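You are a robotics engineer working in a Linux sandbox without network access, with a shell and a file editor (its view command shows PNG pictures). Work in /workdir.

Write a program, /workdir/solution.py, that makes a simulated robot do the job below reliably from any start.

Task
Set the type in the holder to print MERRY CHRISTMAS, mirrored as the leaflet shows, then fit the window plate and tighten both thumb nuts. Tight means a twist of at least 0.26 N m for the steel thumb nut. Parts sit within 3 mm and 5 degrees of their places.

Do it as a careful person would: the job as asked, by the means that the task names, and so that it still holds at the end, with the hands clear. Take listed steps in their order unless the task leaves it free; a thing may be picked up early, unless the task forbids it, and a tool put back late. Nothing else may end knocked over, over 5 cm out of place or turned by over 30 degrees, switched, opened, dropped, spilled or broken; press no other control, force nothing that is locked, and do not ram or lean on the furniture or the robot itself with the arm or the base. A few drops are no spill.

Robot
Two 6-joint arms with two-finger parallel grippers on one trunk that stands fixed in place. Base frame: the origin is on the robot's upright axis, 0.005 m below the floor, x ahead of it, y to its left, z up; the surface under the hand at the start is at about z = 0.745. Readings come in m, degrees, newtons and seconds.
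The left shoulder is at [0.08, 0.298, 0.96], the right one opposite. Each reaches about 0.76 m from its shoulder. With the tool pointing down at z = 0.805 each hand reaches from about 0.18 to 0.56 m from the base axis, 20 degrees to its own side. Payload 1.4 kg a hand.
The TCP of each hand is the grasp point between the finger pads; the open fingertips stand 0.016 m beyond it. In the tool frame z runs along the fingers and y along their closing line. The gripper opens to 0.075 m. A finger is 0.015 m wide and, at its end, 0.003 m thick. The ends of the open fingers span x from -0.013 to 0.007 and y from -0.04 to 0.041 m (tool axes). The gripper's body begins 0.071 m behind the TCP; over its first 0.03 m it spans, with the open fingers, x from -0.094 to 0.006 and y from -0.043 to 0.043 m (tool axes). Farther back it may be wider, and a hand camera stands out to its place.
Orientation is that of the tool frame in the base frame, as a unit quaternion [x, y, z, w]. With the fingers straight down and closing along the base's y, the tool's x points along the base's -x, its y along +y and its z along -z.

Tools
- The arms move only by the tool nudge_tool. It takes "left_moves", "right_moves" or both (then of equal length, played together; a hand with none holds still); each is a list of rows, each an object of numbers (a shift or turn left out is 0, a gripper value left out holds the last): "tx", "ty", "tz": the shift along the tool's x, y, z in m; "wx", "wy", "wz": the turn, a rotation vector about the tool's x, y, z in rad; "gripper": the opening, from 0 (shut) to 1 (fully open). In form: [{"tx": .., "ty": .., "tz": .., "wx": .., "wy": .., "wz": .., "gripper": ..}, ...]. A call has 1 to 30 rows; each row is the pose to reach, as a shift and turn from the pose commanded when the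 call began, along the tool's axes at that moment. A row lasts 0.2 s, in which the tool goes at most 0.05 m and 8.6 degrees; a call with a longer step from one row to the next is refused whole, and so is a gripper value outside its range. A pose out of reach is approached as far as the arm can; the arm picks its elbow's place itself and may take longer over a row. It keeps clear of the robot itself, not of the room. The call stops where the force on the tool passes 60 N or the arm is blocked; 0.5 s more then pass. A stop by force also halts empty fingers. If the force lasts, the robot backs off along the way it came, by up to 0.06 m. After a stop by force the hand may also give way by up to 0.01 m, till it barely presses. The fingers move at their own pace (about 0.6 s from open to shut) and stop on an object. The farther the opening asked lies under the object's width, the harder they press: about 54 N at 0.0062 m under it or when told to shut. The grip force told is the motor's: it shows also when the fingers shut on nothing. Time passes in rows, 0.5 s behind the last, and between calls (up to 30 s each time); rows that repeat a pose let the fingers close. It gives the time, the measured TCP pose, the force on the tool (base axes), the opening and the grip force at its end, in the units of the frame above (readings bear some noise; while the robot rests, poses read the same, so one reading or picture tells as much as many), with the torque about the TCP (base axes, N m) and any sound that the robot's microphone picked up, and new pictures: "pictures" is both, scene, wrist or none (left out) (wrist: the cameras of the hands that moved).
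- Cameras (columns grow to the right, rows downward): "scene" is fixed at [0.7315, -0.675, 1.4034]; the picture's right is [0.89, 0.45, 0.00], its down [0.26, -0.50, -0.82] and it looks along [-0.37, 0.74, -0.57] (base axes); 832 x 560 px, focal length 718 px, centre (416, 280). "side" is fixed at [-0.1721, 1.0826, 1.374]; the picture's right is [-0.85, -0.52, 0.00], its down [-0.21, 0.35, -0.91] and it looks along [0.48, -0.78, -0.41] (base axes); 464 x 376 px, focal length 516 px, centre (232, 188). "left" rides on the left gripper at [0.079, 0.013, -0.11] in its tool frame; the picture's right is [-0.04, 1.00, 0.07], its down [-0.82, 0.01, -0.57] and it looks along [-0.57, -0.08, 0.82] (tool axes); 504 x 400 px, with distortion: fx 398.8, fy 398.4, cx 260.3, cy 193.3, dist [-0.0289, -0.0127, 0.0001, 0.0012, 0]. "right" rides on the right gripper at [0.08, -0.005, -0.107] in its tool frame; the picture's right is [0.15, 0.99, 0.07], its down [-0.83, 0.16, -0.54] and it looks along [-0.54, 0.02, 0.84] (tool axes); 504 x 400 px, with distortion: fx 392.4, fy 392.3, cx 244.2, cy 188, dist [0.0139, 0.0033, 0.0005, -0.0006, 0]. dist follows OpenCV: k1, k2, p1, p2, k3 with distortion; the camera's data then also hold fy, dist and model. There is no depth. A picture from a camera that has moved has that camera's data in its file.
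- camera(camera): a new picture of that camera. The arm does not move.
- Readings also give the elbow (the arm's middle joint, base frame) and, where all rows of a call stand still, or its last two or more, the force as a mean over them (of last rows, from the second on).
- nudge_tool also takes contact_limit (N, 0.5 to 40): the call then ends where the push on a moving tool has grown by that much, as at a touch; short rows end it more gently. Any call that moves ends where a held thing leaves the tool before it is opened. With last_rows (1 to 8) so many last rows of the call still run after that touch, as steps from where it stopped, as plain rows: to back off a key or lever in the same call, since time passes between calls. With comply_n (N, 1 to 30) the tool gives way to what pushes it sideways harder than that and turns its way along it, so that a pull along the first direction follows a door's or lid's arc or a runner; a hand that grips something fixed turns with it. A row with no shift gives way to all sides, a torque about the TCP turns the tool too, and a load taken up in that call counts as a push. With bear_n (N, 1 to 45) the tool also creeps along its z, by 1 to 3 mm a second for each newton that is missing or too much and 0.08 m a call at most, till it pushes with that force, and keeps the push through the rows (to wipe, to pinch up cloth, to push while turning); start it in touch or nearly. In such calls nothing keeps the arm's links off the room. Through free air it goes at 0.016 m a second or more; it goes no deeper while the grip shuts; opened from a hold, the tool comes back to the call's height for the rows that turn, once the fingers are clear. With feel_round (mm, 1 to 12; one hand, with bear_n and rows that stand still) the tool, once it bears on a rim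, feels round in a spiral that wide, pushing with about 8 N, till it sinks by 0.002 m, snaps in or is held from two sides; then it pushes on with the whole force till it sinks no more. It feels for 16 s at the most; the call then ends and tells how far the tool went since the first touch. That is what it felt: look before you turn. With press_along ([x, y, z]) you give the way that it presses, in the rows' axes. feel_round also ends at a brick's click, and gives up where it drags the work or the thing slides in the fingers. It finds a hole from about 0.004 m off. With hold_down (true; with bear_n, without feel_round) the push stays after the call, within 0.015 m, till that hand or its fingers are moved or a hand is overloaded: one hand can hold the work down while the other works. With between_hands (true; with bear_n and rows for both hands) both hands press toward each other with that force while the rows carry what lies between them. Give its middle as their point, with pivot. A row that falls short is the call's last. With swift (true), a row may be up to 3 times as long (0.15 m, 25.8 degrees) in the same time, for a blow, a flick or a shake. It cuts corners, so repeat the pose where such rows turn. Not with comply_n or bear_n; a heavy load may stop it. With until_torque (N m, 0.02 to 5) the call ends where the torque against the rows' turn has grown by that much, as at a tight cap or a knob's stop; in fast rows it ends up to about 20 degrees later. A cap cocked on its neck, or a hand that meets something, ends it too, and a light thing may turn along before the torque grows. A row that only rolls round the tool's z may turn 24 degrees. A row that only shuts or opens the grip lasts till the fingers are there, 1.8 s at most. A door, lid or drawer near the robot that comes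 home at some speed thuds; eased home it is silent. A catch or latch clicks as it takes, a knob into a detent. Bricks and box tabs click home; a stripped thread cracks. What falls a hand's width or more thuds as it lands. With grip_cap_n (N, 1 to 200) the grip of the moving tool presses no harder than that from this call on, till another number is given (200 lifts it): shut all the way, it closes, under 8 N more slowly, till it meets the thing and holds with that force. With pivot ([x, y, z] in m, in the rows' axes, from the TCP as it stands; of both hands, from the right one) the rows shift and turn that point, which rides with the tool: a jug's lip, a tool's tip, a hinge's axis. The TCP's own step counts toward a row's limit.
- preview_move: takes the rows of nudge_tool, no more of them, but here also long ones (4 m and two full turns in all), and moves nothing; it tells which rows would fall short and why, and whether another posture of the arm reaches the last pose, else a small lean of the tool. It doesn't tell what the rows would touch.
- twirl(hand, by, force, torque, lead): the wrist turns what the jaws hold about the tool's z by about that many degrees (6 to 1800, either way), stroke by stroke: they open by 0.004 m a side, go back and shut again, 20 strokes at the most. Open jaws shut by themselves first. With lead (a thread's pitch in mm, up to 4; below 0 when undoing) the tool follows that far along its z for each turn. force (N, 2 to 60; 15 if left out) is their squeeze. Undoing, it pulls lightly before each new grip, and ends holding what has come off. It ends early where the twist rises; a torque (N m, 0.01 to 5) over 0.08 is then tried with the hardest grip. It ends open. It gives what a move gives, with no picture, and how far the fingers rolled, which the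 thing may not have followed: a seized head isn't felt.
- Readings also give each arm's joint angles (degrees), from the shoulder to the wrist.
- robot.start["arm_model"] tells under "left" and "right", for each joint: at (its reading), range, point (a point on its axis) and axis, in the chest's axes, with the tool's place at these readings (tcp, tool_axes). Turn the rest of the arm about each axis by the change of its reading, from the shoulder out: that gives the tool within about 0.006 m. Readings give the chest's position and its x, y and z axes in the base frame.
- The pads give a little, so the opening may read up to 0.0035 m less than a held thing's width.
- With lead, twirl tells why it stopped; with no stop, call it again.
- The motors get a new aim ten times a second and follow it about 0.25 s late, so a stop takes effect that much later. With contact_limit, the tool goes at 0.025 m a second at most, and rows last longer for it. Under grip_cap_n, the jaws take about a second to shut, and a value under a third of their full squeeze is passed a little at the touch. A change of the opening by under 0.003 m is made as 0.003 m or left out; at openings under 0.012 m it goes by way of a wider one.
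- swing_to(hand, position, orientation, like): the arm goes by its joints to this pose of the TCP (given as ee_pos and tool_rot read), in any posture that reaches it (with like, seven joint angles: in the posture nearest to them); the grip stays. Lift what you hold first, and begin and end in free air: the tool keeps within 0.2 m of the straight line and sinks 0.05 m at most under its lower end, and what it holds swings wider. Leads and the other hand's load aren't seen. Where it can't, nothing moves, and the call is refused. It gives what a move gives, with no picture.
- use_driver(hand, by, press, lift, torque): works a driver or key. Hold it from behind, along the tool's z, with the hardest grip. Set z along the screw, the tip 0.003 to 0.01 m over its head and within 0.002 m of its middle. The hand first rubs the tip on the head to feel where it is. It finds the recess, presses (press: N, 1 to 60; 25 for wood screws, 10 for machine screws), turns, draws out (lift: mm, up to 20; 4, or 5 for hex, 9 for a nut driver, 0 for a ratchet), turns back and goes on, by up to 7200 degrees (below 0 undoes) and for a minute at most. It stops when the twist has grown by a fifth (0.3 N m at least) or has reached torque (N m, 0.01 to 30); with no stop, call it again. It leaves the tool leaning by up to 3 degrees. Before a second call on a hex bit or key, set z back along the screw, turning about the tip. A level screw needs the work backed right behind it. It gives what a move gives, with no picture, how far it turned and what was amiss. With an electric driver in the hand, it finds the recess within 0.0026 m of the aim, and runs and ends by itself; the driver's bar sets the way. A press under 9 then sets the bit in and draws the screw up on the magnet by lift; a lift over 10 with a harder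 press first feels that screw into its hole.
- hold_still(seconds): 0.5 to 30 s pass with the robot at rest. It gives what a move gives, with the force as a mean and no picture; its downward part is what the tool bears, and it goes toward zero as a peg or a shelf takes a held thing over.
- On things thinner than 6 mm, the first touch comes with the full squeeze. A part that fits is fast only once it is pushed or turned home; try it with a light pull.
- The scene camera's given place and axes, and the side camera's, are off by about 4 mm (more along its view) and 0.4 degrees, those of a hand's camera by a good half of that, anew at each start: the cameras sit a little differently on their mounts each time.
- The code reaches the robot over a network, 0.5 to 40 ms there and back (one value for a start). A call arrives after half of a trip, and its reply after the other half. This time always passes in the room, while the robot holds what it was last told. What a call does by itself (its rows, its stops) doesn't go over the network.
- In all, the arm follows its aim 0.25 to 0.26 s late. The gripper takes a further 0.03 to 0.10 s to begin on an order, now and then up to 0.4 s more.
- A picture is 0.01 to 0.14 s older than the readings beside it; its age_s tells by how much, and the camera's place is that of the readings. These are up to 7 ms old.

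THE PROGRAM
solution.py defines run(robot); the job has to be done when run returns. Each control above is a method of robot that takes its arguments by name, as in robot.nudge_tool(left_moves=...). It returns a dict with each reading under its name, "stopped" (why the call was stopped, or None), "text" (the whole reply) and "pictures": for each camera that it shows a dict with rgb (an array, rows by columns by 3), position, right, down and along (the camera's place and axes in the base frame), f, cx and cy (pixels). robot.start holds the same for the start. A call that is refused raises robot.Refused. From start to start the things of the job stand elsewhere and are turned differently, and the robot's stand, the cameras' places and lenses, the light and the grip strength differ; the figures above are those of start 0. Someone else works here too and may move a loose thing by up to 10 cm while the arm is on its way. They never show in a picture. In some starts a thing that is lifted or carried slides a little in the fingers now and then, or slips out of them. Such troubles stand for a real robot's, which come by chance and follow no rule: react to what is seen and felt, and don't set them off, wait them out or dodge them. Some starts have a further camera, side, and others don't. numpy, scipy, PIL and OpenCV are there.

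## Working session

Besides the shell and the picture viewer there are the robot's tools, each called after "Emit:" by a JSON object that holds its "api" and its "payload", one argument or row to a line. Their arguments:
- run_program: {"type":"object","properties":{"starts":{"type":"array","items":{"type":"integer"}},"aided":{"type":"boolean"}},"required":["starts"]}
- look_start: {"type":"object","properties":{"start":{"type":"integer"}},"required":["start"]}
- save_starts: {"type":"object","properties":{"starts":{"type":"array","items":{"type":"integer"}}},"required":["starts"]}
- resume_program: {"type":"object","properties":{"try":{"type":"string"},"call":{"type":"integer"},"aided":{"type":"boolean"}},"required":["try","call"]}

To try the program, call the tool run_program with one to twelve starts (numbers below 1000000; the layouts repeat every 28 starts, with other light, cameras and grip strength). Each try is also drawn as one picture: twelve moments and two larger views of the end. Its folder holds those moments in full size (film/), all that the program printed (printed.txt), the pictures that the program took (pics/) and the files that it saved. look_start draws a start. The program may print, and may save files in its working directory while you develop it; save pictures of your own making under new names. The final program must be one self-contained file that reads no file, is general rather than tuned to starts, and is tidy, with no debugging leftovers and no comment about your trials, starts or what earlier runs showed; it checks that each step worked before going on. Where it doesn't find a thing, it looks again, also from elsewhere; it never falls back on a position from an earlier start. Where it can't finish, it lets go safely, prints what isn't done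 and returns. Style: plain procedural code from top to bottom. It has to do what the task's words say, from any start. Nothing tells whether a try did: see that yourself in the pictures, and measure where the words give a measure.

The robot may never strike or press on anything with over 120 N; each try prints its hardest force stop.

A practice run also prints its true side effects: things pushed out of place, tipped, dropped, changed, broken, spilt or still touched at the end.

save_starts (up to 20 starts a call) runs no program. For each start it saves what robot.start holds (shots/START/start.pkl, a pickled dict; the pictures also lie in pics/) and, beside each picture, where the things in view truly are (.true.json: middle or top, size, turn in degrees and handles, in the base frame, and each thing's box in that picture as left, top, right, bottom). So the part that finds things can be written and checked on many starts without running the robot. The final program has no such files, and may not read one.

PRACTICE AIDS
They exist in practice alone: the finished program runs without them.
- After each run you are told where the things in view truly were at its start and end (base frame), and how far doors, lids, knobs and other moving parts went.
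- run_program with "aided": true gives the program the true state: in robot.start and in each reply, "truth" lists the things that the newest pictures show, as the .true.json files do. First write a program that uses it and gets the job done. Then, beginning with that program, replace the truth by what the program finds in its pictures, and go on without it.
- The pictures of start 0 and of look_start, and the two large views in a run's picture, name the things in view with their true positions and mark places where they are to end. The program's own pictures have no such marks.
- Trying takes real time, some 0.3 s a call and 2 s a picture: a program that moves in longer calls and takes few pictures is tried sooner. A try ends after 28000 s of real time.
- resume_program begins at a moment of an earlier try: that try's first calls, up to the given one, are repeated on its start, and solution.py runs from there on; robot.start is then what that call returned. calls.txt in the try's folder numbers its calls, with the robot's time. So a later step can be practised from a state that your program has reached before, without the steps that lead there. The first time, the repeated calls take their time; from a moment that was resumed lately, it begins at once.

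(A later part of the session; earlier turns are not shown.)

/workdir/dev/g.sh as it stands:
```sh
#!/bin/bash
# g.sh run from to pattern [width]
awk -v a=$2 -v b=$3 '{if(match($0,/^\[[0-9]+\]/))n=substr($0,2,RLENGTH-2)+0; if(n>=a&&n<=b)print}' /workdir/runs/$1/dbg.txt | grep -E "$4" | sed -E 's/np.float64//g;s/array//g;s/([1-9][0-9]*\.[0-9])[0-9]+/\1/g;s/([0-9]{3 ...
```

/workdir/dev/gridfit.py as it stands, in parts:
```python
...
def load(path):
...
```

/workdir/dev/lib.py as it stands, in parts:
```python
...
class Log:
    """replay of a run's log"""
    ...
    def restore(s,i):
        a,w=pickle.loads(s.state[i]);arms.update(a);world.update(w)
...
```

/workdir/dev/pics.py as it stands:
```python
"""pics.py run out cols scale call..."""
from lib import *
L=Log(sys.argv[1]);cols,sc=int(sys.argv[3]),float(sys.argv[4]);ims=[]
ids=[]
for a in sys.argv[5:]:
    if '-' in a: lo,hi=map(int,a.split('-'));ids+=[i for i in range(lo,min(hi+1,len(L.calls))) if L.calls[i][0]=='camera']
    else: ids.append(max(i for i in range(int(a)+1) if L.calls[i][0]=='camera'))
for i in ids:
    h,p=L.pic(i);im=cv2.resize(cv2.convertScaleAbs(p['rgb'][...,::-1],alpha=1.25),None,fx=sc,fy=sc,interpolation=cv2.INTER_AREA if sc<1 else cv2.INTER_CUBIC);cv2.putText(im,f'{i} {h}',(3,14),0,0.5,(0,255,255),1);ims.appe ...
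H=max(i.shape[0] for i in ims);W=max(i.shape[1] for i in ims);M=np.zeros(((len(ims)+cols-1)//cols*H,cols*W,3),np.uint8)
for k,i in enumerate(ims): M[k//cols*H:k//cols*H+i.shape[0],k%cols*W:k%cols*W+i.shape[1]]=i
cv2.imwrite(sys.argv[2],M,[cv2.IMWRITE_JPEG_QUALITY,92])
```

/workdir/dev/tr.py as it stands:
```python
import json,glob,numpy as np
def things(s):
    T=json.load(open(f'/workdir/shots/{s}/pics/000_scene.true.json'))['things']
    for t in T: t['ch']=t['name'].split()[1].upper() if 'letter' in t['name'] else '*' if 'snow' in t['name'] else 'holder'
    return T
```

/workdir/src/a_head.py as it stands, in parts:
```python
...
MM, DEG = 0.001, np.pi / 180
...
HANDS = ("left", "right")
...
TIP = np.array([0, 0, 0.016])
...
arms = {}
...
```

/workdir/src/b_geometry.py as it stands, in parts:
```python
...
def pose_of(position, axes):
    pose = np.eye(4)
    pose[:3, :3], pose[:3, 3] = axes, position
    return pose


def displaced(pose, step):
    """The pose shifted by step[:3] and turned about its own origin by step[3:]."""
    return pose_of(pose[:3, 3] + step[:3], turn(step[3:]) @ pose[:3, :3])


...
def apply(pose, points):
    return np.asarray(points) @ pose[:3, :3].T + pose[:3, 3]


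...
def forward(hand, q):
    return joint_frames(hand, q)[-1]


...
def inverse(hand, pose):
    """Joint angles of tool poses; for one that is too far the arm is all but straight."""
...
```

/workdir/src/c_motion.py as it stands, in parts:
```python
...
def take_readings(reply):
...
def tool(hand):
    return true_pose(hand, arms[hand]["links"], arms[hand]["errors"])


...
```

View /tmp/a.png

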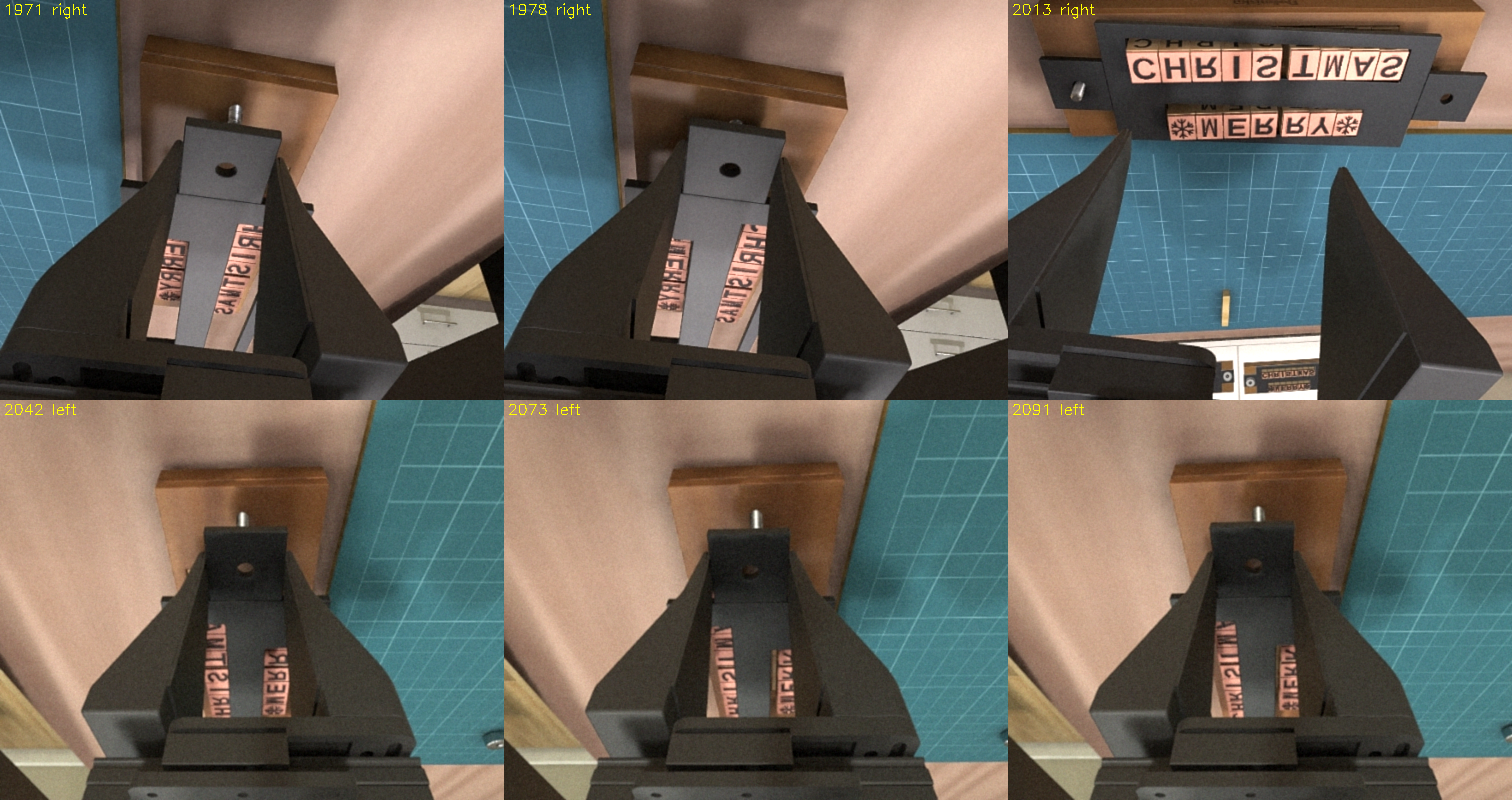

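```bash
cd /workdir/dev && cat > jt.py <<'E'
"""jt.py run lo hi : aims and readings of the moving arm"""
from lib import *
L=Log(sys.argv[1]);lo,hi=int(sys.argv[2]),int(sys.argv[3]);k0=max(k for k in L.state if k<=lo);L.restore(k0)
print({h:(arms[h]['drag']/DEG).round(2).tolist() for h in HANDS})
for i in range(k0,hi):
    n,k,r=L.calls[i]
    if isinstance(r,str) or 'left_ee_pos' not in r: continue
    take_readings(r)
    if n=='swing_to': arms[k['hand']]['command']=pose_of(k['position'],Rotation.from_quat(k['orientation']).as_matrix())
    for h in HANDS:
        if h+'_moves' in k:
            Q=[inverse(h,arms[h]['command']@displaced(np.eye(4),np.array([w[a] for a in('tx','ty','tz','wx','wy','wz')]))) for w in k[h+'_moves']]
            arms[h]['command']=forward(h,Q[-1])
            if i>=lo: print(i,h[0],len(Q),'q',(arms[h]['q']/DEG).round(1),'lastpush',((Q[-2]-arms[h]['q'])/DEG).round(1),'F',r[h+'_wrist_force'],'Tz',r[h+'_ft_torque'][2],'w',round(r[h+'_gripper_width']*1e3,1),r[h+'_finger_force'],'tip',(apply(tool(h),TIP)/MM).round(1))
E
python jt.py 021_start23 585 600 | tr -s ' '
```

```text
{'left': [[0.01, 0.03, 0.0, 0.13, -0.02, 0.09], [0.0, 0.31, -0.01, -0.19, -0.0, -0.09]], 'right': [[0.0, -0.44, 0.0, -0.6, 0.25, 0.27], [0.6, -0.15, 0.12, -0.6, 0.27, -0.08]]}
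585 r 7 q [ 15.7 8. 42.5 -73. 2.5 1.6] lastpush [ 1.2 -1.3 -0.6 -0.3 0.5 0.1] F [2.1, -0.2, 0.3] Tz 0.02 w 17.7 21.7 tip [ 366.4 -214.4 812. ]
586 r 18 q [ 45.8 27.8 14.1 -65.8 9.2 42.9] lastpush [ 0.9 1. 1.5 -1.9 -0. -0.5] F [-1.2, -0.1, -2.5] Tz 0.14 w 17.7 21.3 tip [378.2 4.9 817. ]
588 r 4 q [ 45.1 29.4 14.2 -65.9 9.8 41.7] lastpush [ 1. 1. -0.2 -2.1 1.2 -1.1] F [-2.2, -1.7, -1.3] Tz -0.01 w 17.7 21.6 tip [375.3 1.1 805.5]
589 r 4 q [ 45.3 28.6 14.2 -66.1 8.9 41.5] lastpush [ 2.4 -2.3 -0. -2. -1.1 -0.8] F [-2.0, -1.0, -0.7] Tz -0.03 w 17.7 21.2 tip [379. 1.4 811.1]
590 r 4 q [ 45.4 28.6 14.1 -66.2 8.8 41.5] lastpush [ 2.2 -0.5 -0. -1.7 -0.5 0.1] F [-1.2, -1.2, -0.5] Tz -0.01 w 17.7 21.6 tip [379.6 1.5 811.3]
591 r 4 q [ 45.3 28.5 14.1 -66.2 8.8 41.5] lastpush [ 2.3 -0.5 -0. -1.1 0.3 0.1] F [-4.0, -3.6, -1.3] Tz 0.03 w 17.7 21.7 tip [379.9 1.8 811.6]
592 r 8 q [ 45.4 29.7 14.9 -68. 8.7 41.5] lastpush [ 1.9 1. 1.2 -1.9 0.2 0. ] F [-1.6, -1.2, -1.4] Tz 0.03 w 17.7 21.4 tip [380.5 1.8 802.1]
593 r 9 q [ 45.3 31.2 15.6 -70.4 8.8 41.4] lastpush [ 1.9 0.9 1.4 -2. 0.2 0.1] F [-1.3, -0.5, -0.5] Tz 0.02 w 17.7 21.6 tip [381.2 2.5 790.1]
595 r 4 q [ 45.3 31.9 15.7 -70.4 9.2 41.7] lastpush [ 2.3 1.1 -0.1 -1.1 1.1 0.9] F [-2.7, -1.6, -1.5] Tz -0.03 w 17.7 21.4 tip [378.8 1.9 785.1]
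596 r 4 q [ 45.3 31.4 15.7 -70.4 9. 41.7] lastpush [ 2.3 -2.3 -0.1 -1.4 -0.7 0.1] F [-1.4, -1.1, -0.9] Tz 0.0 w 17.7 21.1 tip [379.9 2.5 787.8]
597 r 4 q [ 45.3 32.4 15.7 -70.8 9. 41.7] lastpush [ 2.3 1.4 -0.1 -1.9 0.3 0.1] F [-1.1, 0.0, -0.9] Tz -0.07 w 17.7 21.5 tip [379.3 1.7 781.6]
598 r 4 q [ 45.3 32.4 15.7 -70.9 9. 41.7] lastpush [ 2.3 -0.5 -0.1 -1.8 -0.3 0.1] F [-1.2, -1.0, -0.9] Tz -0.02 w 17.7 21.8 tip [379.4 1.9 781.5]
599 r 6 q [ 46.9 32.6 15.6 -71.8 8.3 40. ] lastpush [ 2.3 0.9 0. -2.4 -0.6 -0.9] F [-0.8, -0.8, -0.8] Tz 0.01 w 17.7 21.5 tip [374.2 11. 781.1]
```

```bash
cd /workdir/dev && cat > fr.py <<'E'
"""friction at the ends of moves, by joint and direction"""
from lib import *
def ends(run):
    L=Log(run);L.restore(min(L.state));out={h:[] for h in HANDS}
    for i,(n,k,r) in enumerate(L.calls):
        if isinstance(r,str) or 'left_ee_pos' not in r: continue
        q0={h:arms[h]['q'] for h in HANDS};take_readings(r)
        if n=='swing_to': arms[k['hand']]['command']=pose_of(k['position'],Rotation.from_quat(k['orientation']).as_matrix())
        for h in HANDS:
            if h+'_moves' in k:
                Q=np.array([inverse(h,arms[h]['command']@displaced(np.eye(4),np.array([w[a] for a in('tx','ty','tz','wx','wy','wz')]))) for w in k[h+'_moves'][-3:]])
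                arms[h]['command']=forward(h,Q[-1])
                if len(Q)==3: out[h].append((arms[h]['q'],arms[h]['q']-q0[h],Q[-2]-arms[h]['q'],np.full(6,i)))
    return {h:np.array(v)/DEG for h,v in out.items()}
if __name__=='__main__':
  for run in sys.argv[1:]:
    E=ends(run);pickle.dump(E,open(f'/tmp/ends_{run}.pkl','wb'))
    for h,e in E.items():
        print(run,h[0],' | '.join(' '.join('%.1f/%.1f'%tuple(np.percentile(s*e[s*e[:,1,j]>.3,2,j],(50,92))) for s in(-1,1)) for j in range(6)))
E
python fr.py 021_start{1,4,6,8,9,11,16,23}; python - <<'E'
import pickle,numpy as np
e=pickle.load(open('/tmp/ends_021_start23.pkl','rb'))['right']
for s in(-1,1):
  for lo in range(-40,70,10):
    m=(s*e[:,1,0]>.3)&(e[:,0,0]>lo)&(e[:,0,0]<=lo+10)
    if m.any(): print(s,lo,m.sum(),np.percentile(e[m,2,0],(10,50,90)).round(1))
E
```

```text
021_start1 l 0.5/1.0 0.2/0.7 | 1.7/2.3 1.4/1.8 | 0.9/1.4 0.8/1.3 | 1.1/1.6 0.8/1.3 | 0.5/1.3 0.8/1.7 | 0.2/0.8 0.7/1.1
021_start1 r 0.5/0.8 0.3/0.9 | 1.6/2.7 1.4/1.9 | 0.9/1.5 0.7/1.1 | 0.7/1.2 0.6/1.2 | 0.8/1.4 0.5/1.4 | 0.6/1.2 0.3/0.9
021_start4 l 0.4/0.6 0.5/0.7 | 1.7/2.5 1.4/1.8 | 1.2/1.9 0.7/1.2 | 0.9/1.6 0.9/1.4 | 0.1/1.1 0.6/2.8 | 1.0/1.4 0.5/1.0
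021_start4 r 0.2/0.7 0.0/0.7 | 1.3/2.5 1.7/2.4 | 0.9/1.9 0.3/1.0 | 0.9/1.5 0.7/1.5 | 0.6/1.6 0.2/1.2 | -0.5/1.3 -0.6/1.0
021_start6 l 0.2/1.0 0.6/1.0 | 1.2/2.2 1.6/2.8 | 1.5/3.9 0.6/1.3 | 0.6/1.2 0.7/1.7 | 0.2/1.0 0.0/0.9 | 0.3/0.8 0.6/1.5
021_start6 r 0.4/0.8 0.2/0.8 | 1.4/2.2 1.1/1.7 | 0.8/1.6 0.7/1.2 | 0.9/1.6 0.7/1.2 | 0.5/1.2 0.2/1.2 | 0.7/1.4 -0.2/0.9
021_start8 l 0.4/0.9 0.5/0.7 | 1.6/2.3 1.5/1.9 | 1.0/1.6 0.8/1.1 | 0.7/1.1 0.7/1.2 | 0.3/1.0 0.1/1.1 | 0.5/0.9 0.5/1.0
021_start8 r 0.6/0.8 0.4/0.7 | 1.5/2.4 1.5/1.8 | 0.9/1.5 1.0/1.5 | 0.9/1.4 0.3/0.9 | 0.4/1.2 0.6/1.0 | 0.5/0.9 0.5/0.8
021_start9 l 0.7/22.4 -2.0/0.9 | 1.1/2.7 1.4/13.1 | 0.7/13.0 0.7/1.6 | 0.7/1.5 0.5/7.0 | 0.7/6.8 0.3/1.7 | 1.0/11.8 -1.2/1.0
021_start9 r 0.5/0.7 0.4/0.7 | 1.4/2.4 1.4/1.9 | 1.0/1.7 0.8/1.3 | 1.0/1.6 0.6/1.1 | 0.4/1.3 0.3/0.9 | 0.5/1.0 0.6/0.9
021_start11 l 0.1/0.7 0.6/0.8 | 1.5/2.2 1.5/2.0 | 1.3/2.0 0.5/1.0 | 0.7/1.1 0.9/1.5 | 0.5/1.3 0.6/1.4 | 0.6/1.1 0.6/1.1
021_start11 r 0.4/0.6 0.3/0.8 | 1.3/2.0 1.6/2.1 | 1.1/1.9 0.7/1.2 | 0.7/1.0 0.5/1.2 | 0.6/1.2 0.2/1.2 | 0.6/1.0 0.5/0.9
021_start16 l -1.2/0.2 0.7/1.1 | 1.5/2.3 3.6/8.8 | -0.1/1.6 1.2/5.3 | 4.2/10.8 0.5/1.1 | 0.2/0.6 0.7/2.4 | -0.9/0.7 0.8/2.6
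021_start16 r 0.6/0.8 -0.0/0.7 | 0.8/1.6 1.2/1.9 | 0.7/1.2 0.1/2.4 | 0.7/3.1 -0.5/0.7 | 0.1/0.7 -0.0/0.7 | 0.1/0.9 -2.0/0.7
021_start23 l 0.1/0.7 0.4/0.8 | 1.4/2.1 1.6/2.0 | 1.4/1.9 0.5/1.0 | 0.7/1.2 0.6/1.0 | 0.3/1.1 0.8/1.3 | -0.0/1.0 0.5/1.0
021_start23 r 15.3/16.6 -14.5/-12.3 | -2.4/1.0 4.7/7.2 | 4.8/11.6 -3.0/1.7 | -3.7/-0.5 5.2/7.5 | -2.8/0.8 5.1/6.6 | 4.2/6.0 -3.0/-1.2
-1 -40 3 [-14.6 -13.7 -13.7]
-1 -30 15 [-15.9 -15.   -5.5]
-1 -20 11 [-14.5 -13.6 -11.6]
-1 -10 6 [-14.2 -12.9 -12.3]
-1 0 26 [-15.  -13.5 -12.7]
-1 10 20 [-15.4 -14.3 -12.9]
-1 20 11 [-17.1 -16.6 -15.4]
-1 30 61 [-15.4 -14.9 -14.4]
-1 40 76 [-16.4 -16.  -15.5]
-1 50 25 [-16.7 -15.9 -15.3]
-1 60 7 [-16.9 -16.8 -15.9]
1 -30 7 [-15.2 -14.1 -13.3]
1 -20 6 [-14.4 -13.8  -6.5]
1 -10 7 [-15.  -14.1 -12.4]
1 0 16 [-14.8 -13.6 -11.9]
1 10 12 [-15.4 -14.3 -12. ]
1 20 17 [-15.4 -14.9 -14.6]
1 30 40 [-14.9 -13.6 -11.7]
1 40 66 [-15.8 -14.6 -14. ]
1 50 23 [-16.1 -14.8 -14.3]
1 60 11 [-16.7 -15.8 -14.6]
```

```bash
cd /workdir && dev/g.sh 021_start9 707 930 "TAKE|confirm|held|gripped|sinks|PLATE|STOP|UNSE|again" 150 | head -70; cd dev;  python pics.py 021_start9 /tmp/a.png 4 0.8 707-760
```

```text
[707] TAKE plate None [677 -29.5 759] right 0.85 to [540 30. 748] lean 40.2
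[710] confirm plate 0.66 [1.1 0.05 -0.46 -0.12 -0.01 0.09]
[715] gripped 16.1 17.1
[718] held 0.67 [2.8 1.1 -3.9 -0.2 0.41 -0.62]
[722] confirm plate 0.71 [5.0 3.4 -0.26 0.31 0.02 -0.59]
[722] TAKE plate None [545 33.4 749] left 0.15 to [356 0.83 762] lean 0.31
[725] confirm plate 0.6 [1. -2.5 0.18 -0.27 0.07 0.1]
[730] gripped 36.1 36.3
[733] held 0.30 [4.2 -1.5 6.9 0.12 6.7 0.27]
[735] held 0.24 [3.4 2.0 6.4 0.04 7.4 -0.2]
[739] confirm plate 0.42 [6.5 -0.34 1.6 -0.07 -0.32 0.51]
[741] TAKE plate None [516 209 751] left 0.11 to [357 1.3 761] lean 0.33
[743] confirm plate 0.45 [-3.3 0.21 -1.6 -0.03 0.48 -0.03]
[746] gripped 35.9 36.3
[749] held 0.14 [4.6 0.76 0.7 0.31 -9.0 -0.68]
[750] STOPPED stopped in row 14 (left hand): the held thing left the tool; the commanded pose is now the measured one
[750] SAID nudge_tool {'stopped in row 14 (left hand)': 'the held thing left the tool; the commanded pose is now the measured one'}
[805] TAKE plate None [433 58.3 748] right 0.22 to [313 -15.0 762] lean 5.4
[809] confirm plate 0.64 [2.3 2.1 0.02 -0.39 0.09 -0.62]
[814] gripped 36.1 36.3
[817] held 0.25 [-2.1 2.2 -4.1 0.48 -0.76 -0.36]
[819] held 0.30 [8.4 1.3 16.9 0.12 5.3 -0.15]
[823] confirm plate 0.54 [2.0 -2.8 -0.75 -0.01 0.08 -0.51]
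[825] TAKE plate None [482 -422 741] right 0.07 to [311 -13.0 762] lean 0.07
[827] confirm plate 0.66 [6.7 -0.4 -0.03 0.22 0.24 -0.01]
[832] gripped 36.1 36.3
[833] STOPPED stopped in row 7 (right hand): the held thing left the tool; the commanded pose is now the measured one
[833] SAID nudge_tool {'stopped in row 7 (right hand)': 'the held thing left the tool; the commanded pose is now the measured one'}
[873] TAKE plate None [477 -421 743] right 0.07 to [312 -13.1 762] lean 2.8
[875] confirm plate 0.70 [2.2 1.3 -2.5 -0.76 -0.77 0.12]
[878] gripped 36.1 36.3
[881] held 0.25 [0.26 1.1 1. -0.38 1.5 -0.33]
[883] held 0.32 [10.5 1.0 20.3 0.09 7.9 -0.41]
[887] confirm plate 0.51 [5.5 -2.7 -0.66 -0.42 -0.95 0.02]
[889] UNSEATED (0, 5) 0.38 [1.8 -3.8 -0.02]
[896] again [312 28.5 760] None
[909] UNSEATED (0, 6) 0.26 [2.8 -5.0 -0.02]
[916] again [311 46.2 760] None
[930] confirm holder 0.68 [-4.1 -2.6 -0.03 -0.48 0.52 -0.12]
```

View /tmp/a.png

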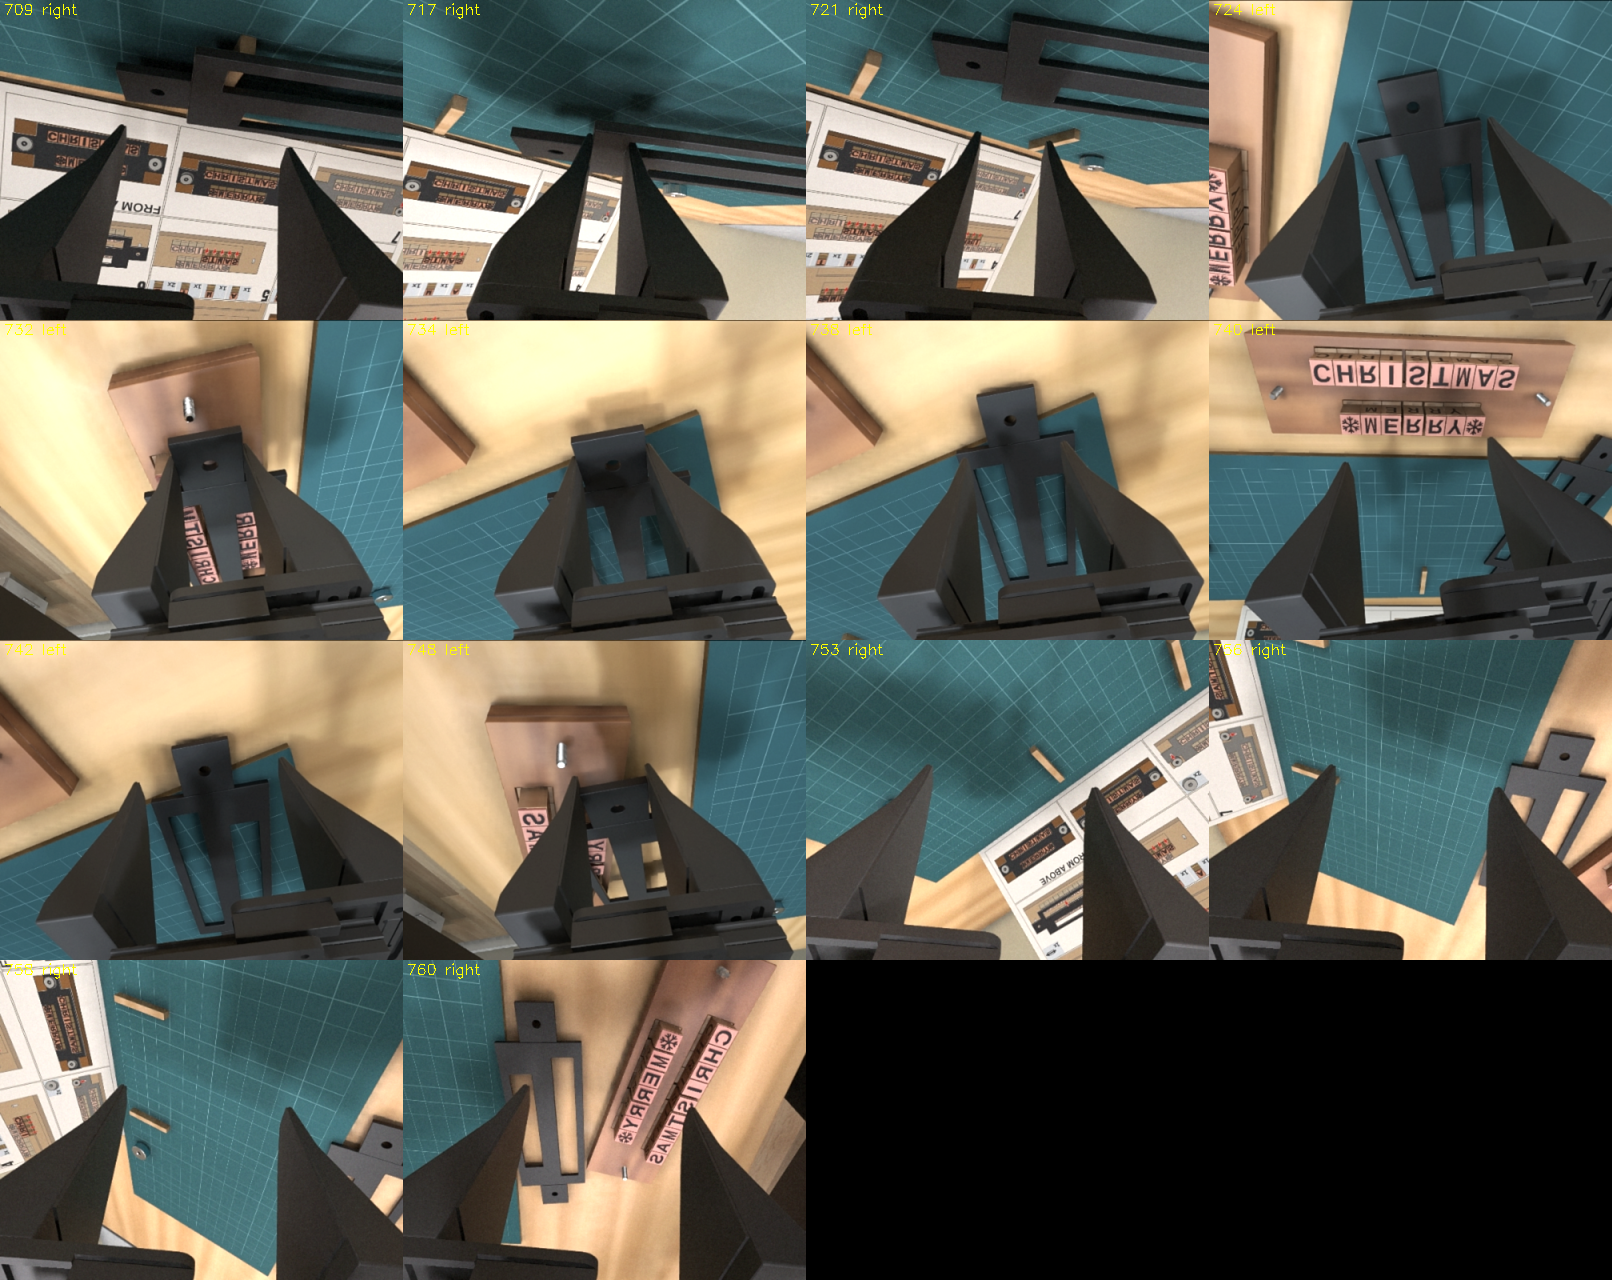

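```bash
cd /workdir && P="TAKE|confirm h|held|sinks|PLATE|STOP|UNSE|again|SHIFT"; for a in "4 1803 1901" "6 910 1015" "1 883 1209"; do echo == $a; dev/g.sh 021_start$a "$P" 64 | sed 's/confirm //;s/^\[[0-9]*\] //' | tr '\n' ';' | cut -c1-2600; echo; done
```

```text
== 4 1803 1901
TAKE plate None [645 -95.6 758] right 0.73 to [540 60. 74;held 0.68 [-1.4 -0.49 0.92 0.2 0.09 -0.22];TAKE plate None [541 62.5 750] right 0.27 to [345 1.8 760;held 0.50 [-1.4 -0.2 1.1 0.2 1.2 0.28];holder 0.47 [0.02 1.0 0.14 -0.32 -0.04 -0.14];held 0.51 [-1.7 0.26 1.6 0.04 -0.33 -0.03];holder 0.51 [-0.86 0.82 0.16 0.01 -0.06 0.2];sinks [-0.43 0.38 3.7];held 0.52 [-0.75 -0.04 0.6 -0.17 -0.16 0.];holder 0.51 [-0.54 1.0 -0.16 0.14 0.12 0.05];sinks [-0.16 -0.03 3.3];held 0.49 [-0.86 0.03 0.96 -0.02 -0.11 0.05];holder 0.53 [0.94 -0.77 -0.02 0.11 0.04 -0.28];sinks [-2.7 -2.2 2.9];held 0.51 [0.07 0.18 -0.2 0.15 0.04 0.28];holder 0.49 [-0.91 0.6 -0.16 -0.07 0.04 0.17];sinks [0.45 -1.2 3.3];held 0.48 [3.5 -0.01 1.7 0.06 2.3 -0.65];holder 0.50 [1.0 -0.39 0.04 0.05 -0.08 -0.06];sinks [-0.35 0.34 -0.77];sinks [0.49 1.4 1.1];PLATE DOWN [0.67 -0.35 2.6 0.09 0.19 -0.25];PLATE 0.64 [-0.3 1.0 -1.8 1.0 -0.34 -0.28];TAKE nut None [504 -266 753] right 0.00 to [325 -113 779];

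== 6 910 1015
TAKE plate None [640 -60.1 761] right 0.73 to [510 -0. 748;held 0.68 [-0.08 0.7 1.5 1.3 0.35 0.58];TAKE plate None [514 4.7 749] left 0.17 to [329 -1.5 761] ;held 0.39 [-2.3 -0.6 0.79 0.13 0.2 0.14];holder 0.52 [2.0 -2.1 0.83 -0.18 -0.11 0.01];held 0.38 [0.09 -0.01 -2.5 0.15 -0.95 0.03];holder 0.45 [-0.35 -0.91 0.21 0.22 -0.01 -0.19];sinks [0.52 1.2 0.1];sinks [-0.57 1.1 0.13];PLATE DOWN [1.6 2.4 1.7 0.02 -0.38 0.04];PLATE 0.63 [-0.93 -0.78 3.4 0.79 1.0 -0.11];TAKE plate None [329 -2.4 768] right 0.20 to [330 -2.9 762;held 0.36 [-2. -0.4 1.1 -0.96 0.17 -0.04];holder 0.45 [0.27 2.2 -0.36 -0.09 -0.15 -0.01];held 0.37 [-0.45 -1.6 -3.8 -0.43 -1.9 0.72];holder 0.41 [1.1 -0.57 -0.28 0.28 0.09 -0.18];sinks [-1.6 1.0 1.8];sinks [-2.2 0.34 7.4];sinks [-2.3 2.5 8.7];sinks [-1.6 2.7 7.3];sinks [-1.6 2.3 8.2];sinks [-0.58 2.5 7.3];sinks [-2.1 2.0 6.8];sinks [0.29 1.0 0.67];PLATE DOWN [-1.5 3.1 2.8 0.25 0.41 -0.8];PLATE 0.59 [0.75 0.37 -0.39 1.9 0.36 0.06];TAKE nut None [591 -302 753] right 1.1 to [324 -117 779] ;

== 1 883 1209
TAKE plate None [681 -53.0 761] right 0.66 to [480 120 748;held 0.73 [0.59 1.3 -2.0 0.52 0.34 0.19];TAKE plate None [484 128 750] left 0.05 to [340 -0.15 761];held 0.39 [0.47 0.18 -3.8 -0.39 -1.5 -0.09];holder 0.46 [1.3 -3.4 0.84 0.03 0. -0.2];held 0.33 [1.4 1.8 -8. -0.75 -2.1 -0.92];holder 0.43 [1.0 0. 0.21 -0.06 -0.08 0.07];sinks [2.2 1.6 8.0];held 0.39 [0.76 -0.15 -3.0 -0.58 -0.71 0.11];holder 0.38 [-0.69 0.24 0.55 0.78 0.3 -0.85];sinks [5.1 2.6 7.6];held 0.36 [0.12 0.29 -2.4 -0.51 -1.2 -0.12];holder 0.33 [0.2 1.0 1.4 0.47 0.24 -0.48];held 0.30 [-0.98 0.43 -2.5 -0.49 -2.4 -0.25];SHIFT (0, 4) 2.1 0.6;SHIFT (0, 5) 2.5 0.6;SHIFT (0, 3) 2.4 0.6;SHIFT (1, 8) 2.4 0.6;SHIFT (1, 7) 2.2 0.6;TAKE plate None [454 176 752] left 0.05 to [340 -3.3 762];held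 0.34 [2.3 4.2 -8.4 -0.46 6.7 -1.0];holder 0.40 [2.2 0.7 -0.15 0.24 0.16 0.35];held 0.34 [-3.6 -3.1 7.1 0.36 1.6 -0.26];holder 0.42 [-1.7 -0.94 -0.48 -0.04 0.23 -0.39];sinks [11.5 4. 15.0];held 0.34 [-4.7 -0.05 4.1 0.02 0.48 -0.02];holder 0.43 [0.81 -0.06 0.6 -0.06 -0.09 0.08];sinks [12.8 5.4 11.5];held 0.31 [-0.61 -0.01 2.3 0.09 5.2 -0.05];held 0.40 [-8.4 -0.59 -5.5 0.84 -8.9 1.1];SHIFT (1, 8) 3.1 0.6;SHIFT (1, 8) 3.1 0.6;SHIFT (1, 8) 3.3 0.6;SHIFT (1, 8) 3.3 0.6;SHIFT (1, 7) 3.5 0.6;SHIFT (1, 7) 3.5 0.6;SHIFT (1, 7) 3.2 0.6;SHIFT (1, 6) 3.3 0.6;TAKE plate None [539 -1.0 751] left 0.05 to [342 -2.6 762;held 0.33 [-0.83 -0.1 3.4 0.27 0.97 0.17];holder 0.44 [1.7 -0.27 -0.4 0.3 -0.18 0.2];held 0.40 [0.74 0.82 -4.4 0.31 -1.2 -0.36];holder 0.41 [-0.15 -0.48 0.45 -0.06 -0.04 -0.04];sinks [1.1 -1.0 -3.3];sinks [-0.79 1.0 -1.4];PLATE DOWN [1.9 -0.69 2.5 0.01 -0.44 0.11];PLATE 0.59 [0.9 0.27 -2. 2.3 0.77 0.58];SHIFT (1, 7) 3.4 0.6;
```

```bash
cd /workdir && P="TAKE|confirm h|held|sinks|PULL|STOP|NUT|stroke |again|twist|started"; for a in "4 1901 2270"; do echo == $a; dev/g.sh 021_start$a "$P" 90 | sed 's/confirm //' | tr '\n' ';' | cut -c1-7500; echo; done
```

```text
== 4 1901 2270
[1901] TAKE nut None [504 -266 753] right 0.00 to [325 -113 779] lean 0;[1912] held 0.45 [-1.6 -0.43 0.12 0.16 1.3 -0.];[1912] holder 0.58 [-0.4 -0.39 0. -0.64 -0.11 -0.07];[1919] sinks [1.2 0.91 3.5];[1924] held 0.43 [0.23 0.27 -0. 0.37 -0.06 -0.01];[1924] holder 0.23 [-0.42 0.64 -1.2 0.43 -0.32 -0.14];[1928] held 0.48 [-0.22 -0.47 0.07 0.15 0.71 0.];[1928] holder 0.58 [-0.2 0.26 -0.26 0.14 0.12 0.11];[1933] sinks [1.1 -1.3 3.7];[1938] held 0.50 [-0.24 0.11 0.04 -0.09 0.38 0.01];[1938] holder 0.38 [8.2 -0.59 0.1 0.38 -0.02 3.2];[1938] PULLED [9.4 -11.8 7.7] 8.5;[1942] held 0.52 [0.06 0.06 0.03 0.15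 0.12 -0.];[1942] holder 0.57 [0.28 -0.87 0.14 -0.37 -0.09 0.19];[1947] sinks [1.4 -1.2 3.4];[1952] held 0.50 [0.35 -0.01 -0.05 -0.23 -0.68 -0.];[1952] holder 0.45 [3.6 -4.6 -0.39 0.46 0.31 1.7];[1952] PULLED [2.3 -11.9 7.6] 7.9;[1956] held 0.54 [-0.03 0.07 -0. -0.18 -0.27 0.];[1956] holder 0.58 [-0.08 -0.55 0.28 -0.47 -0.14 0.29];[1963] sinks [2.6 0.17 3.7];[1968] held 0.50 [-0.1 -0.14 0.01 -0.15 -0.04 0.];[1968] holder 0.17 [-2.1 3.2 0.22 -0. -0.03 0.2];[1972] held 0.52 [0.06 0.23 0.02 -0.13 -0. 0.];[1972] holder 0.57 [0.5 0.02 0.24 -0.01 -0.13 0.02];[1975] sinks [3.6 -0.89 3.2];[1980] held 0.51 [-0.15 -0.15 0.01 -0.12 -0.08 0.];[1980] holder 0.18 [-2.0 2.8 0.1 0.03 -0.03 0.13];[1984] held 0.55 [0.02 0.05 0.01 0.05 -0.08 -0.];[1984] holder 0.57 [-0.05 -1.1 -0.34 -0.33 0.06 -0.17];[1989] sinks [3.3 -1.0 3.0];[1994] held 0.53 [0.53 -0.07 -0.1 0.03 -1.0 0.];[1994] holder 0.19 [-1.2 3.0 -0.92 0.18 -0.13 0.21];[1996] held 0.46 [-0.33 -0.11 0.05 -0.18 0.52 0.];[2000] TAKE nut None [318 -402 745] right 0.00 to [347 -122 780] lean 0;[2011] held 0.51 [-1.1 0.51 0.11 0.08 1.1 -0.01];[2011] holder 0.57 [0.17 1. 0.32 0.15 -0.14 0.11];[2014] sinks [-0.43 0.07 1.5];[2019] held 0.54 [0.46 -0.31 -0.12 0.05 -1.2 0.];[2019] holder 0.20 [-0.88 1.2 -0.48 0.48 -0.45 0.11];[2023] held 0.50 [-0.56 0.1 0.11 0.09 1.0 -0.];[2023] holder 0.58 [0.19 -0.62 -0.11 0.02 0.05 -0.08];[2025] sinks [-0.87 0.64 1.6];[2030] held 0.50 [0.2 0.28 -0.01 0.45 0.03 -0.];[2030] holder 0.21 [-1.0 1.1 -1.3 0.5 -0.08 0.17];[2034] held 0.52 [-0.09 -0.33 0.07 -0.05 0.56 0.];[2034] holder 0.58 [-0.31 0.68 0.17 -0.1 -0.04 0.01];[2036] sinks [1.5 -2.1 1.3];[2041] held 0.52 [-0.13 -0.2 0.02 -0.2 0.11 0.];[2041] holder 0.18 [-2.1 2.7 -0.15 0.14 -0.07 0.3];[2045] held 0.56 [0.1 0.24 0.03 -0.1 0.13 0.];[2045] holder 0.58 [0.45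 -1.1 -0.11 -0.24 0.14 -0.29];[2048] sinks [1.8 -1.7 0.85];[2053] held 0.55 [-0.18 -0.2 -0. -0.18 -0.09 0.];[2053] holder 0.20 [-0.88 2.1 -2.1 0.48 0.01 0.27];[2057] held 0.49 [0.81 0.32 0.03 -0.05 0.16 0.];[2057] holder 0.58 [0.02 0.54 0.11 0.01 -0.01 0.01];[2062] sinks [3.2 -1.6 1.4];[2067] held 0.52 [-0.05 -0.49 0.01 -0.12 -0.01 0.];[2067] holder 0.45 [-1.5 -2.1 1.3 0.36 -0.04 -0.5];[2067] PULLED [-1.6 -9.7 -0.88] 4.1;[2069] MARK started;[2073] holder 0.41 [-1.1 -1.6 -1.5 0.13 0.09 0.2];[2073] NUT 0.18 10.8;[2078] TAKE nut None [661 116 753] left 0.50 to [420 380 740] lean 40;[2090] held 0.59 [-0.93 -0.02 0.01 -0.1 0.96 0.07];[2094] TAKE nut None [429 379 745] left 0.00 to [368 105 779] lean 8.5e-07;[2104] held 0.50 [-0.66 -0.13 -0.04 0.04 -0.39 -0.];[2104] holder 0.57 [-0.19 0.16 -1.0 0.14 0.2 -0.11];[2107] sinks [-0.91 0.09 -0.55];[2112] held 0.42 [0.25 0.06 -0.01 -0.12 -0.11 -0.];[2112] holder 0.60 [-1.2 1.2 1.0 0.66 -0.38 0.21];[2112] PULLED [1.7 -1.4 -5.6] 3.0;[2114] MARK started;[2118] holder 0.56 [1. 2.1 -1.8 -0.31 0.4 -0.08];[2118] NUT 0.63 8.8;[2125] holder 0.65 [-0.33 -1.5 1.6 -0.37 0.53 0.18];[2128] holder 0.63 [1.3 0.33 -0.65 0.16 -0.72 -0.16];[2131] holder 0.60 [-0.76 1.6 -0.21 -0.08 -0.19 0.16];[2131] NUT 0.20 5.4;[2136] holder 0.59 [-0.53 -4.7 -0.22 0.82 0.83 0.47];[2136] NUT 0.62 8.6;[2139] twist 0.06 35.7 [-0.59 2.9 1.4 -1.3 3.4 -1.6] [0.14 0.07 -0.12] [1.2 1.5 -0.54];[2140] twist 0.06 30.1 [-0.56 3.0 1.6 -1.4 3.3 -1.5] [0.14 0.07 -0.12] [0.98 1.5 -0.97];[2141] twist 0.06 24.4 [-0.41 3.0 1.6 -1.5 2.7 -1.5] [0.14 0.07 -0.12] [1.0 1.4 -1.3];[2142] twist 0.06 18.8 [-0.51 3.0 1.6 -1.5 2.7 -1.5] [0.14 0.07 -0.12] [1.1 1.4 -1.3];[2143] twist 0.06 12.9 [-0.42 3.0 1.6 -1.5 2.4 -1.2] [0.14 0.07 -0.12] [1.4 1.1 -1.3];[2144] twist 0.06 7 [-0.42 3.0 1.6 -1.5 2.0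 -1.4] [0.14 0.07 -0.12] [1.6 1.0 -1.3];[2145] twist 0.06 1.1 [-0.44 3.0 1.5 -1.5 1.9 -1.4] [0.14 0.07 -0.12] [1.9 0.66 -1.3];[2146] twist 0.06 -5.1 [-0.37 3. 1.6 -1.6 1.5 -1.1] [0.14 0.07 -0.12] [1.7 0.63 -1.4];[2147] twist 0.06 -11.2 [-0.43 3.0 1.5 -1.6 1.3 -1.2] [0.14 0.07 -0.12] [1.9 0.57 -1.5];[2148] twist 0.06 -17.5 [-0.35 3.0 1.5 -1.6 0.87 -1.1] [0.14 0.07 -0.12] [2.1 0.23 -1.4];[2149] twist 0.06 -23.5 [-0.43 3.0 1.5 -1.7 0.71 -1.3] [0.13 0.03 -0.13] [2.1 -0.11 -1.4];[2150] twist 0.06 -29.7 [-0.42 2.9 1.5 -1.8 0.42 -1.1] [0.13 0.03 -0.13] [1.8 -0.3 -1.5];[2151] twist 0.06 -35.8 [-0.57 3.0 1.4 -1.8 0.46 -1.0] [0.13 0.03 -0.13] [1.6 -0.53 -1.6];[2152] twist 0.06 -41.9 [-0.45 3.0 1.5 -1.9 0.01 -1.1] [0.13 0.03 -0.13] [1.6 -0.97 -1.8];[2156] holder 0.59 [0.46 0.33 0.41 0.14 0.08 0.38];[2156] NUT 0.60 8;[2159] twist 0.06 34.5 [-0.57 2.9 1.4 -1.4 3.1 -1.4] [0.14 -0.06 -0.15] [1.0 1.2 -1.2];[2160] twist 0.06 28.9 [-0.63 3.0 1.5 -1.5 3.1 -1.3] [0.14 -0.06 -0.15] [0.99 1.2 -1.5];[2161] twist 0.06 23.3 [-0.47 2.9 1.6 -1.6 2.6 -1.5] [0.14 -0.06 -0.15] [1. 1.1 -1.7];[2162] twist 0.06 17.7 [-0.56 3.0 1.6 -1.6 2.6 -1.4] [0.14 -0.06 -0.15] [1.0 1.1 -1.9];[2163] twist 0.06 11.8 [-0.45 3.0 1.6 -1.5 2.2 -1.3] [0.14 -0.06 -0.15] [1.3 0.69 -2.1];[2164] twist 0.06 5.6 [-0.47 3.0 1.5 -1.5 2.0 -1.0] [0.26 -0.29 -0.18] [1.6 0.49 -2.0];[2165] twist 0.06 -0.61 [-0.42 3.0 1.5 -1.6 1.7 -0.98] [0.26 -0.29 -0.18] [1.5 0.38 -2.2];[2166] twist 0.06 -6.6 [-0.44 3.0 1.5 -1.6 1.4 -1.1] [0.26 -0.29 -0.18] [1.6 0.34 -2.2];[2167] twist 0.06 -13 [-0.37 3.0 1.5 -1.7 1.0 -1.0] [0.26 -0.29 -0.18] [1.7 0.04 -2.3];[2168] twist 0.06 -19.2 [-0.43 3.0 1.5 -1.7 0.87 -1.0] [0.26 -0.29 -0.18] [1.7 -0.29 -2.3];[2169] twist 0.06 -25.3 [-0.43 3.0 1.5 -1.8 0.56 -1.1] [0.26 -0.29 -0.18] [1.8 -0.62 -2.3];[2170] twist 0.06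 -31.5 [-0.59 3.0 1.5 -1.9 0.67 -0.97] [0.26 -0.29 -0.18] [1.7 -0.92 -2.3;[2171] twist 0.06 -37.5 [-0.52 3.0 1.5 -1.9 0.25 -1.1] [0.26 -0.29 -0.18] [1.5 -1.1 -2.3];[2172] twist 0.06 -43.6 [-0.55 3. 1.5 -2.0 0.01 -1.0] [0.25 -0.32 -0.19] [1.8 -1.3 -2.5];[2176] holder 0.60 [-0.34 -0.3 -0.42 0.02 -0.01 -0.08];[2176] NUT 0.63 7.8;[2178] twist 0.06 35 [-0.58 2.9 1.4 -1.2 3.1 -1.1] [0.23 -0.35 -0.2] [1.3 1.2 -0.03];[2179] twist 0.06 29.2 [-0.65 3. 1.5 -1.3 3.2 -1.1] [0.23 -0.35 -0.2] [1.2 1.1 -0.37];[2180] twist 0.06 23.7 [-0.5 3.0 1.6 -1.5 2.7 -1.5] [0.23 -0.35 -0.2] [1.1 1.1 -0.63];[2181] twist 0.06 18 [-0.53 3.0 1.5 -1.4 2.5 -1.4] [0.23 -0.35 -0.2] [1.2 1.0 -0.87];[2182] twist 0.06 12 [-0.42 3.0 1.5 -1.4 2.1 -1.2] [0.23 -0.35 -0.2] [1.4 0.75 -0.79];[2183] twist 0.06 5.7 [-0.48 3.0 1.5 -1.4 2.0 -0.98] [0.23 -0.35 -0.2] [1.6 0.71 -0.84];[2184] twist 0.06 -0.30 [-0.42 3.0 1.5 -1.4 1.6 -1.1] [0.23 -0.35 -0.2] [1.8 0.3 -0.82];[2185] twist 0.06 -6.5 [-0.42 3.0 1.5 -1.5 1.3 -1.0] [0.23 -0.35 -0.2] [1.6 0.41 -0.88];[2186] twist 0.06 -13 [-0.37 3.0 1.5 -1.6 1.0 -0.88] [0.23 -0.35 -0.2] [1.7 0.29 -0.98];[2187] twist 0.06 -19.1 [-0.47 3.0 1.5 -1.6 0.85 -1.1] [0.23 -0.36 -0.21] [1.7 0.12 -0.99];[2188] twist 0.06 -25.2 [-0.48 3.0 1.5 -1.7 0.64 -1.0] [0.23 -0.36 -0.21] [1.7 -0.16 -1.0];[2189] twist 0.06 -31.5 [-0.46 3.0 1.5 -1.8 0.32 -0.97] [0.23 -0.36 -0.21] [1.8 -0.34 -1.];[2190] twist 0.06 -37.4 [-0.64 3. 1.6 -1.9 0.45 -1.1] [0.23 -0.36 -0.21] [1.7 -0.76 -1.];[2191] twist 0.06
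```

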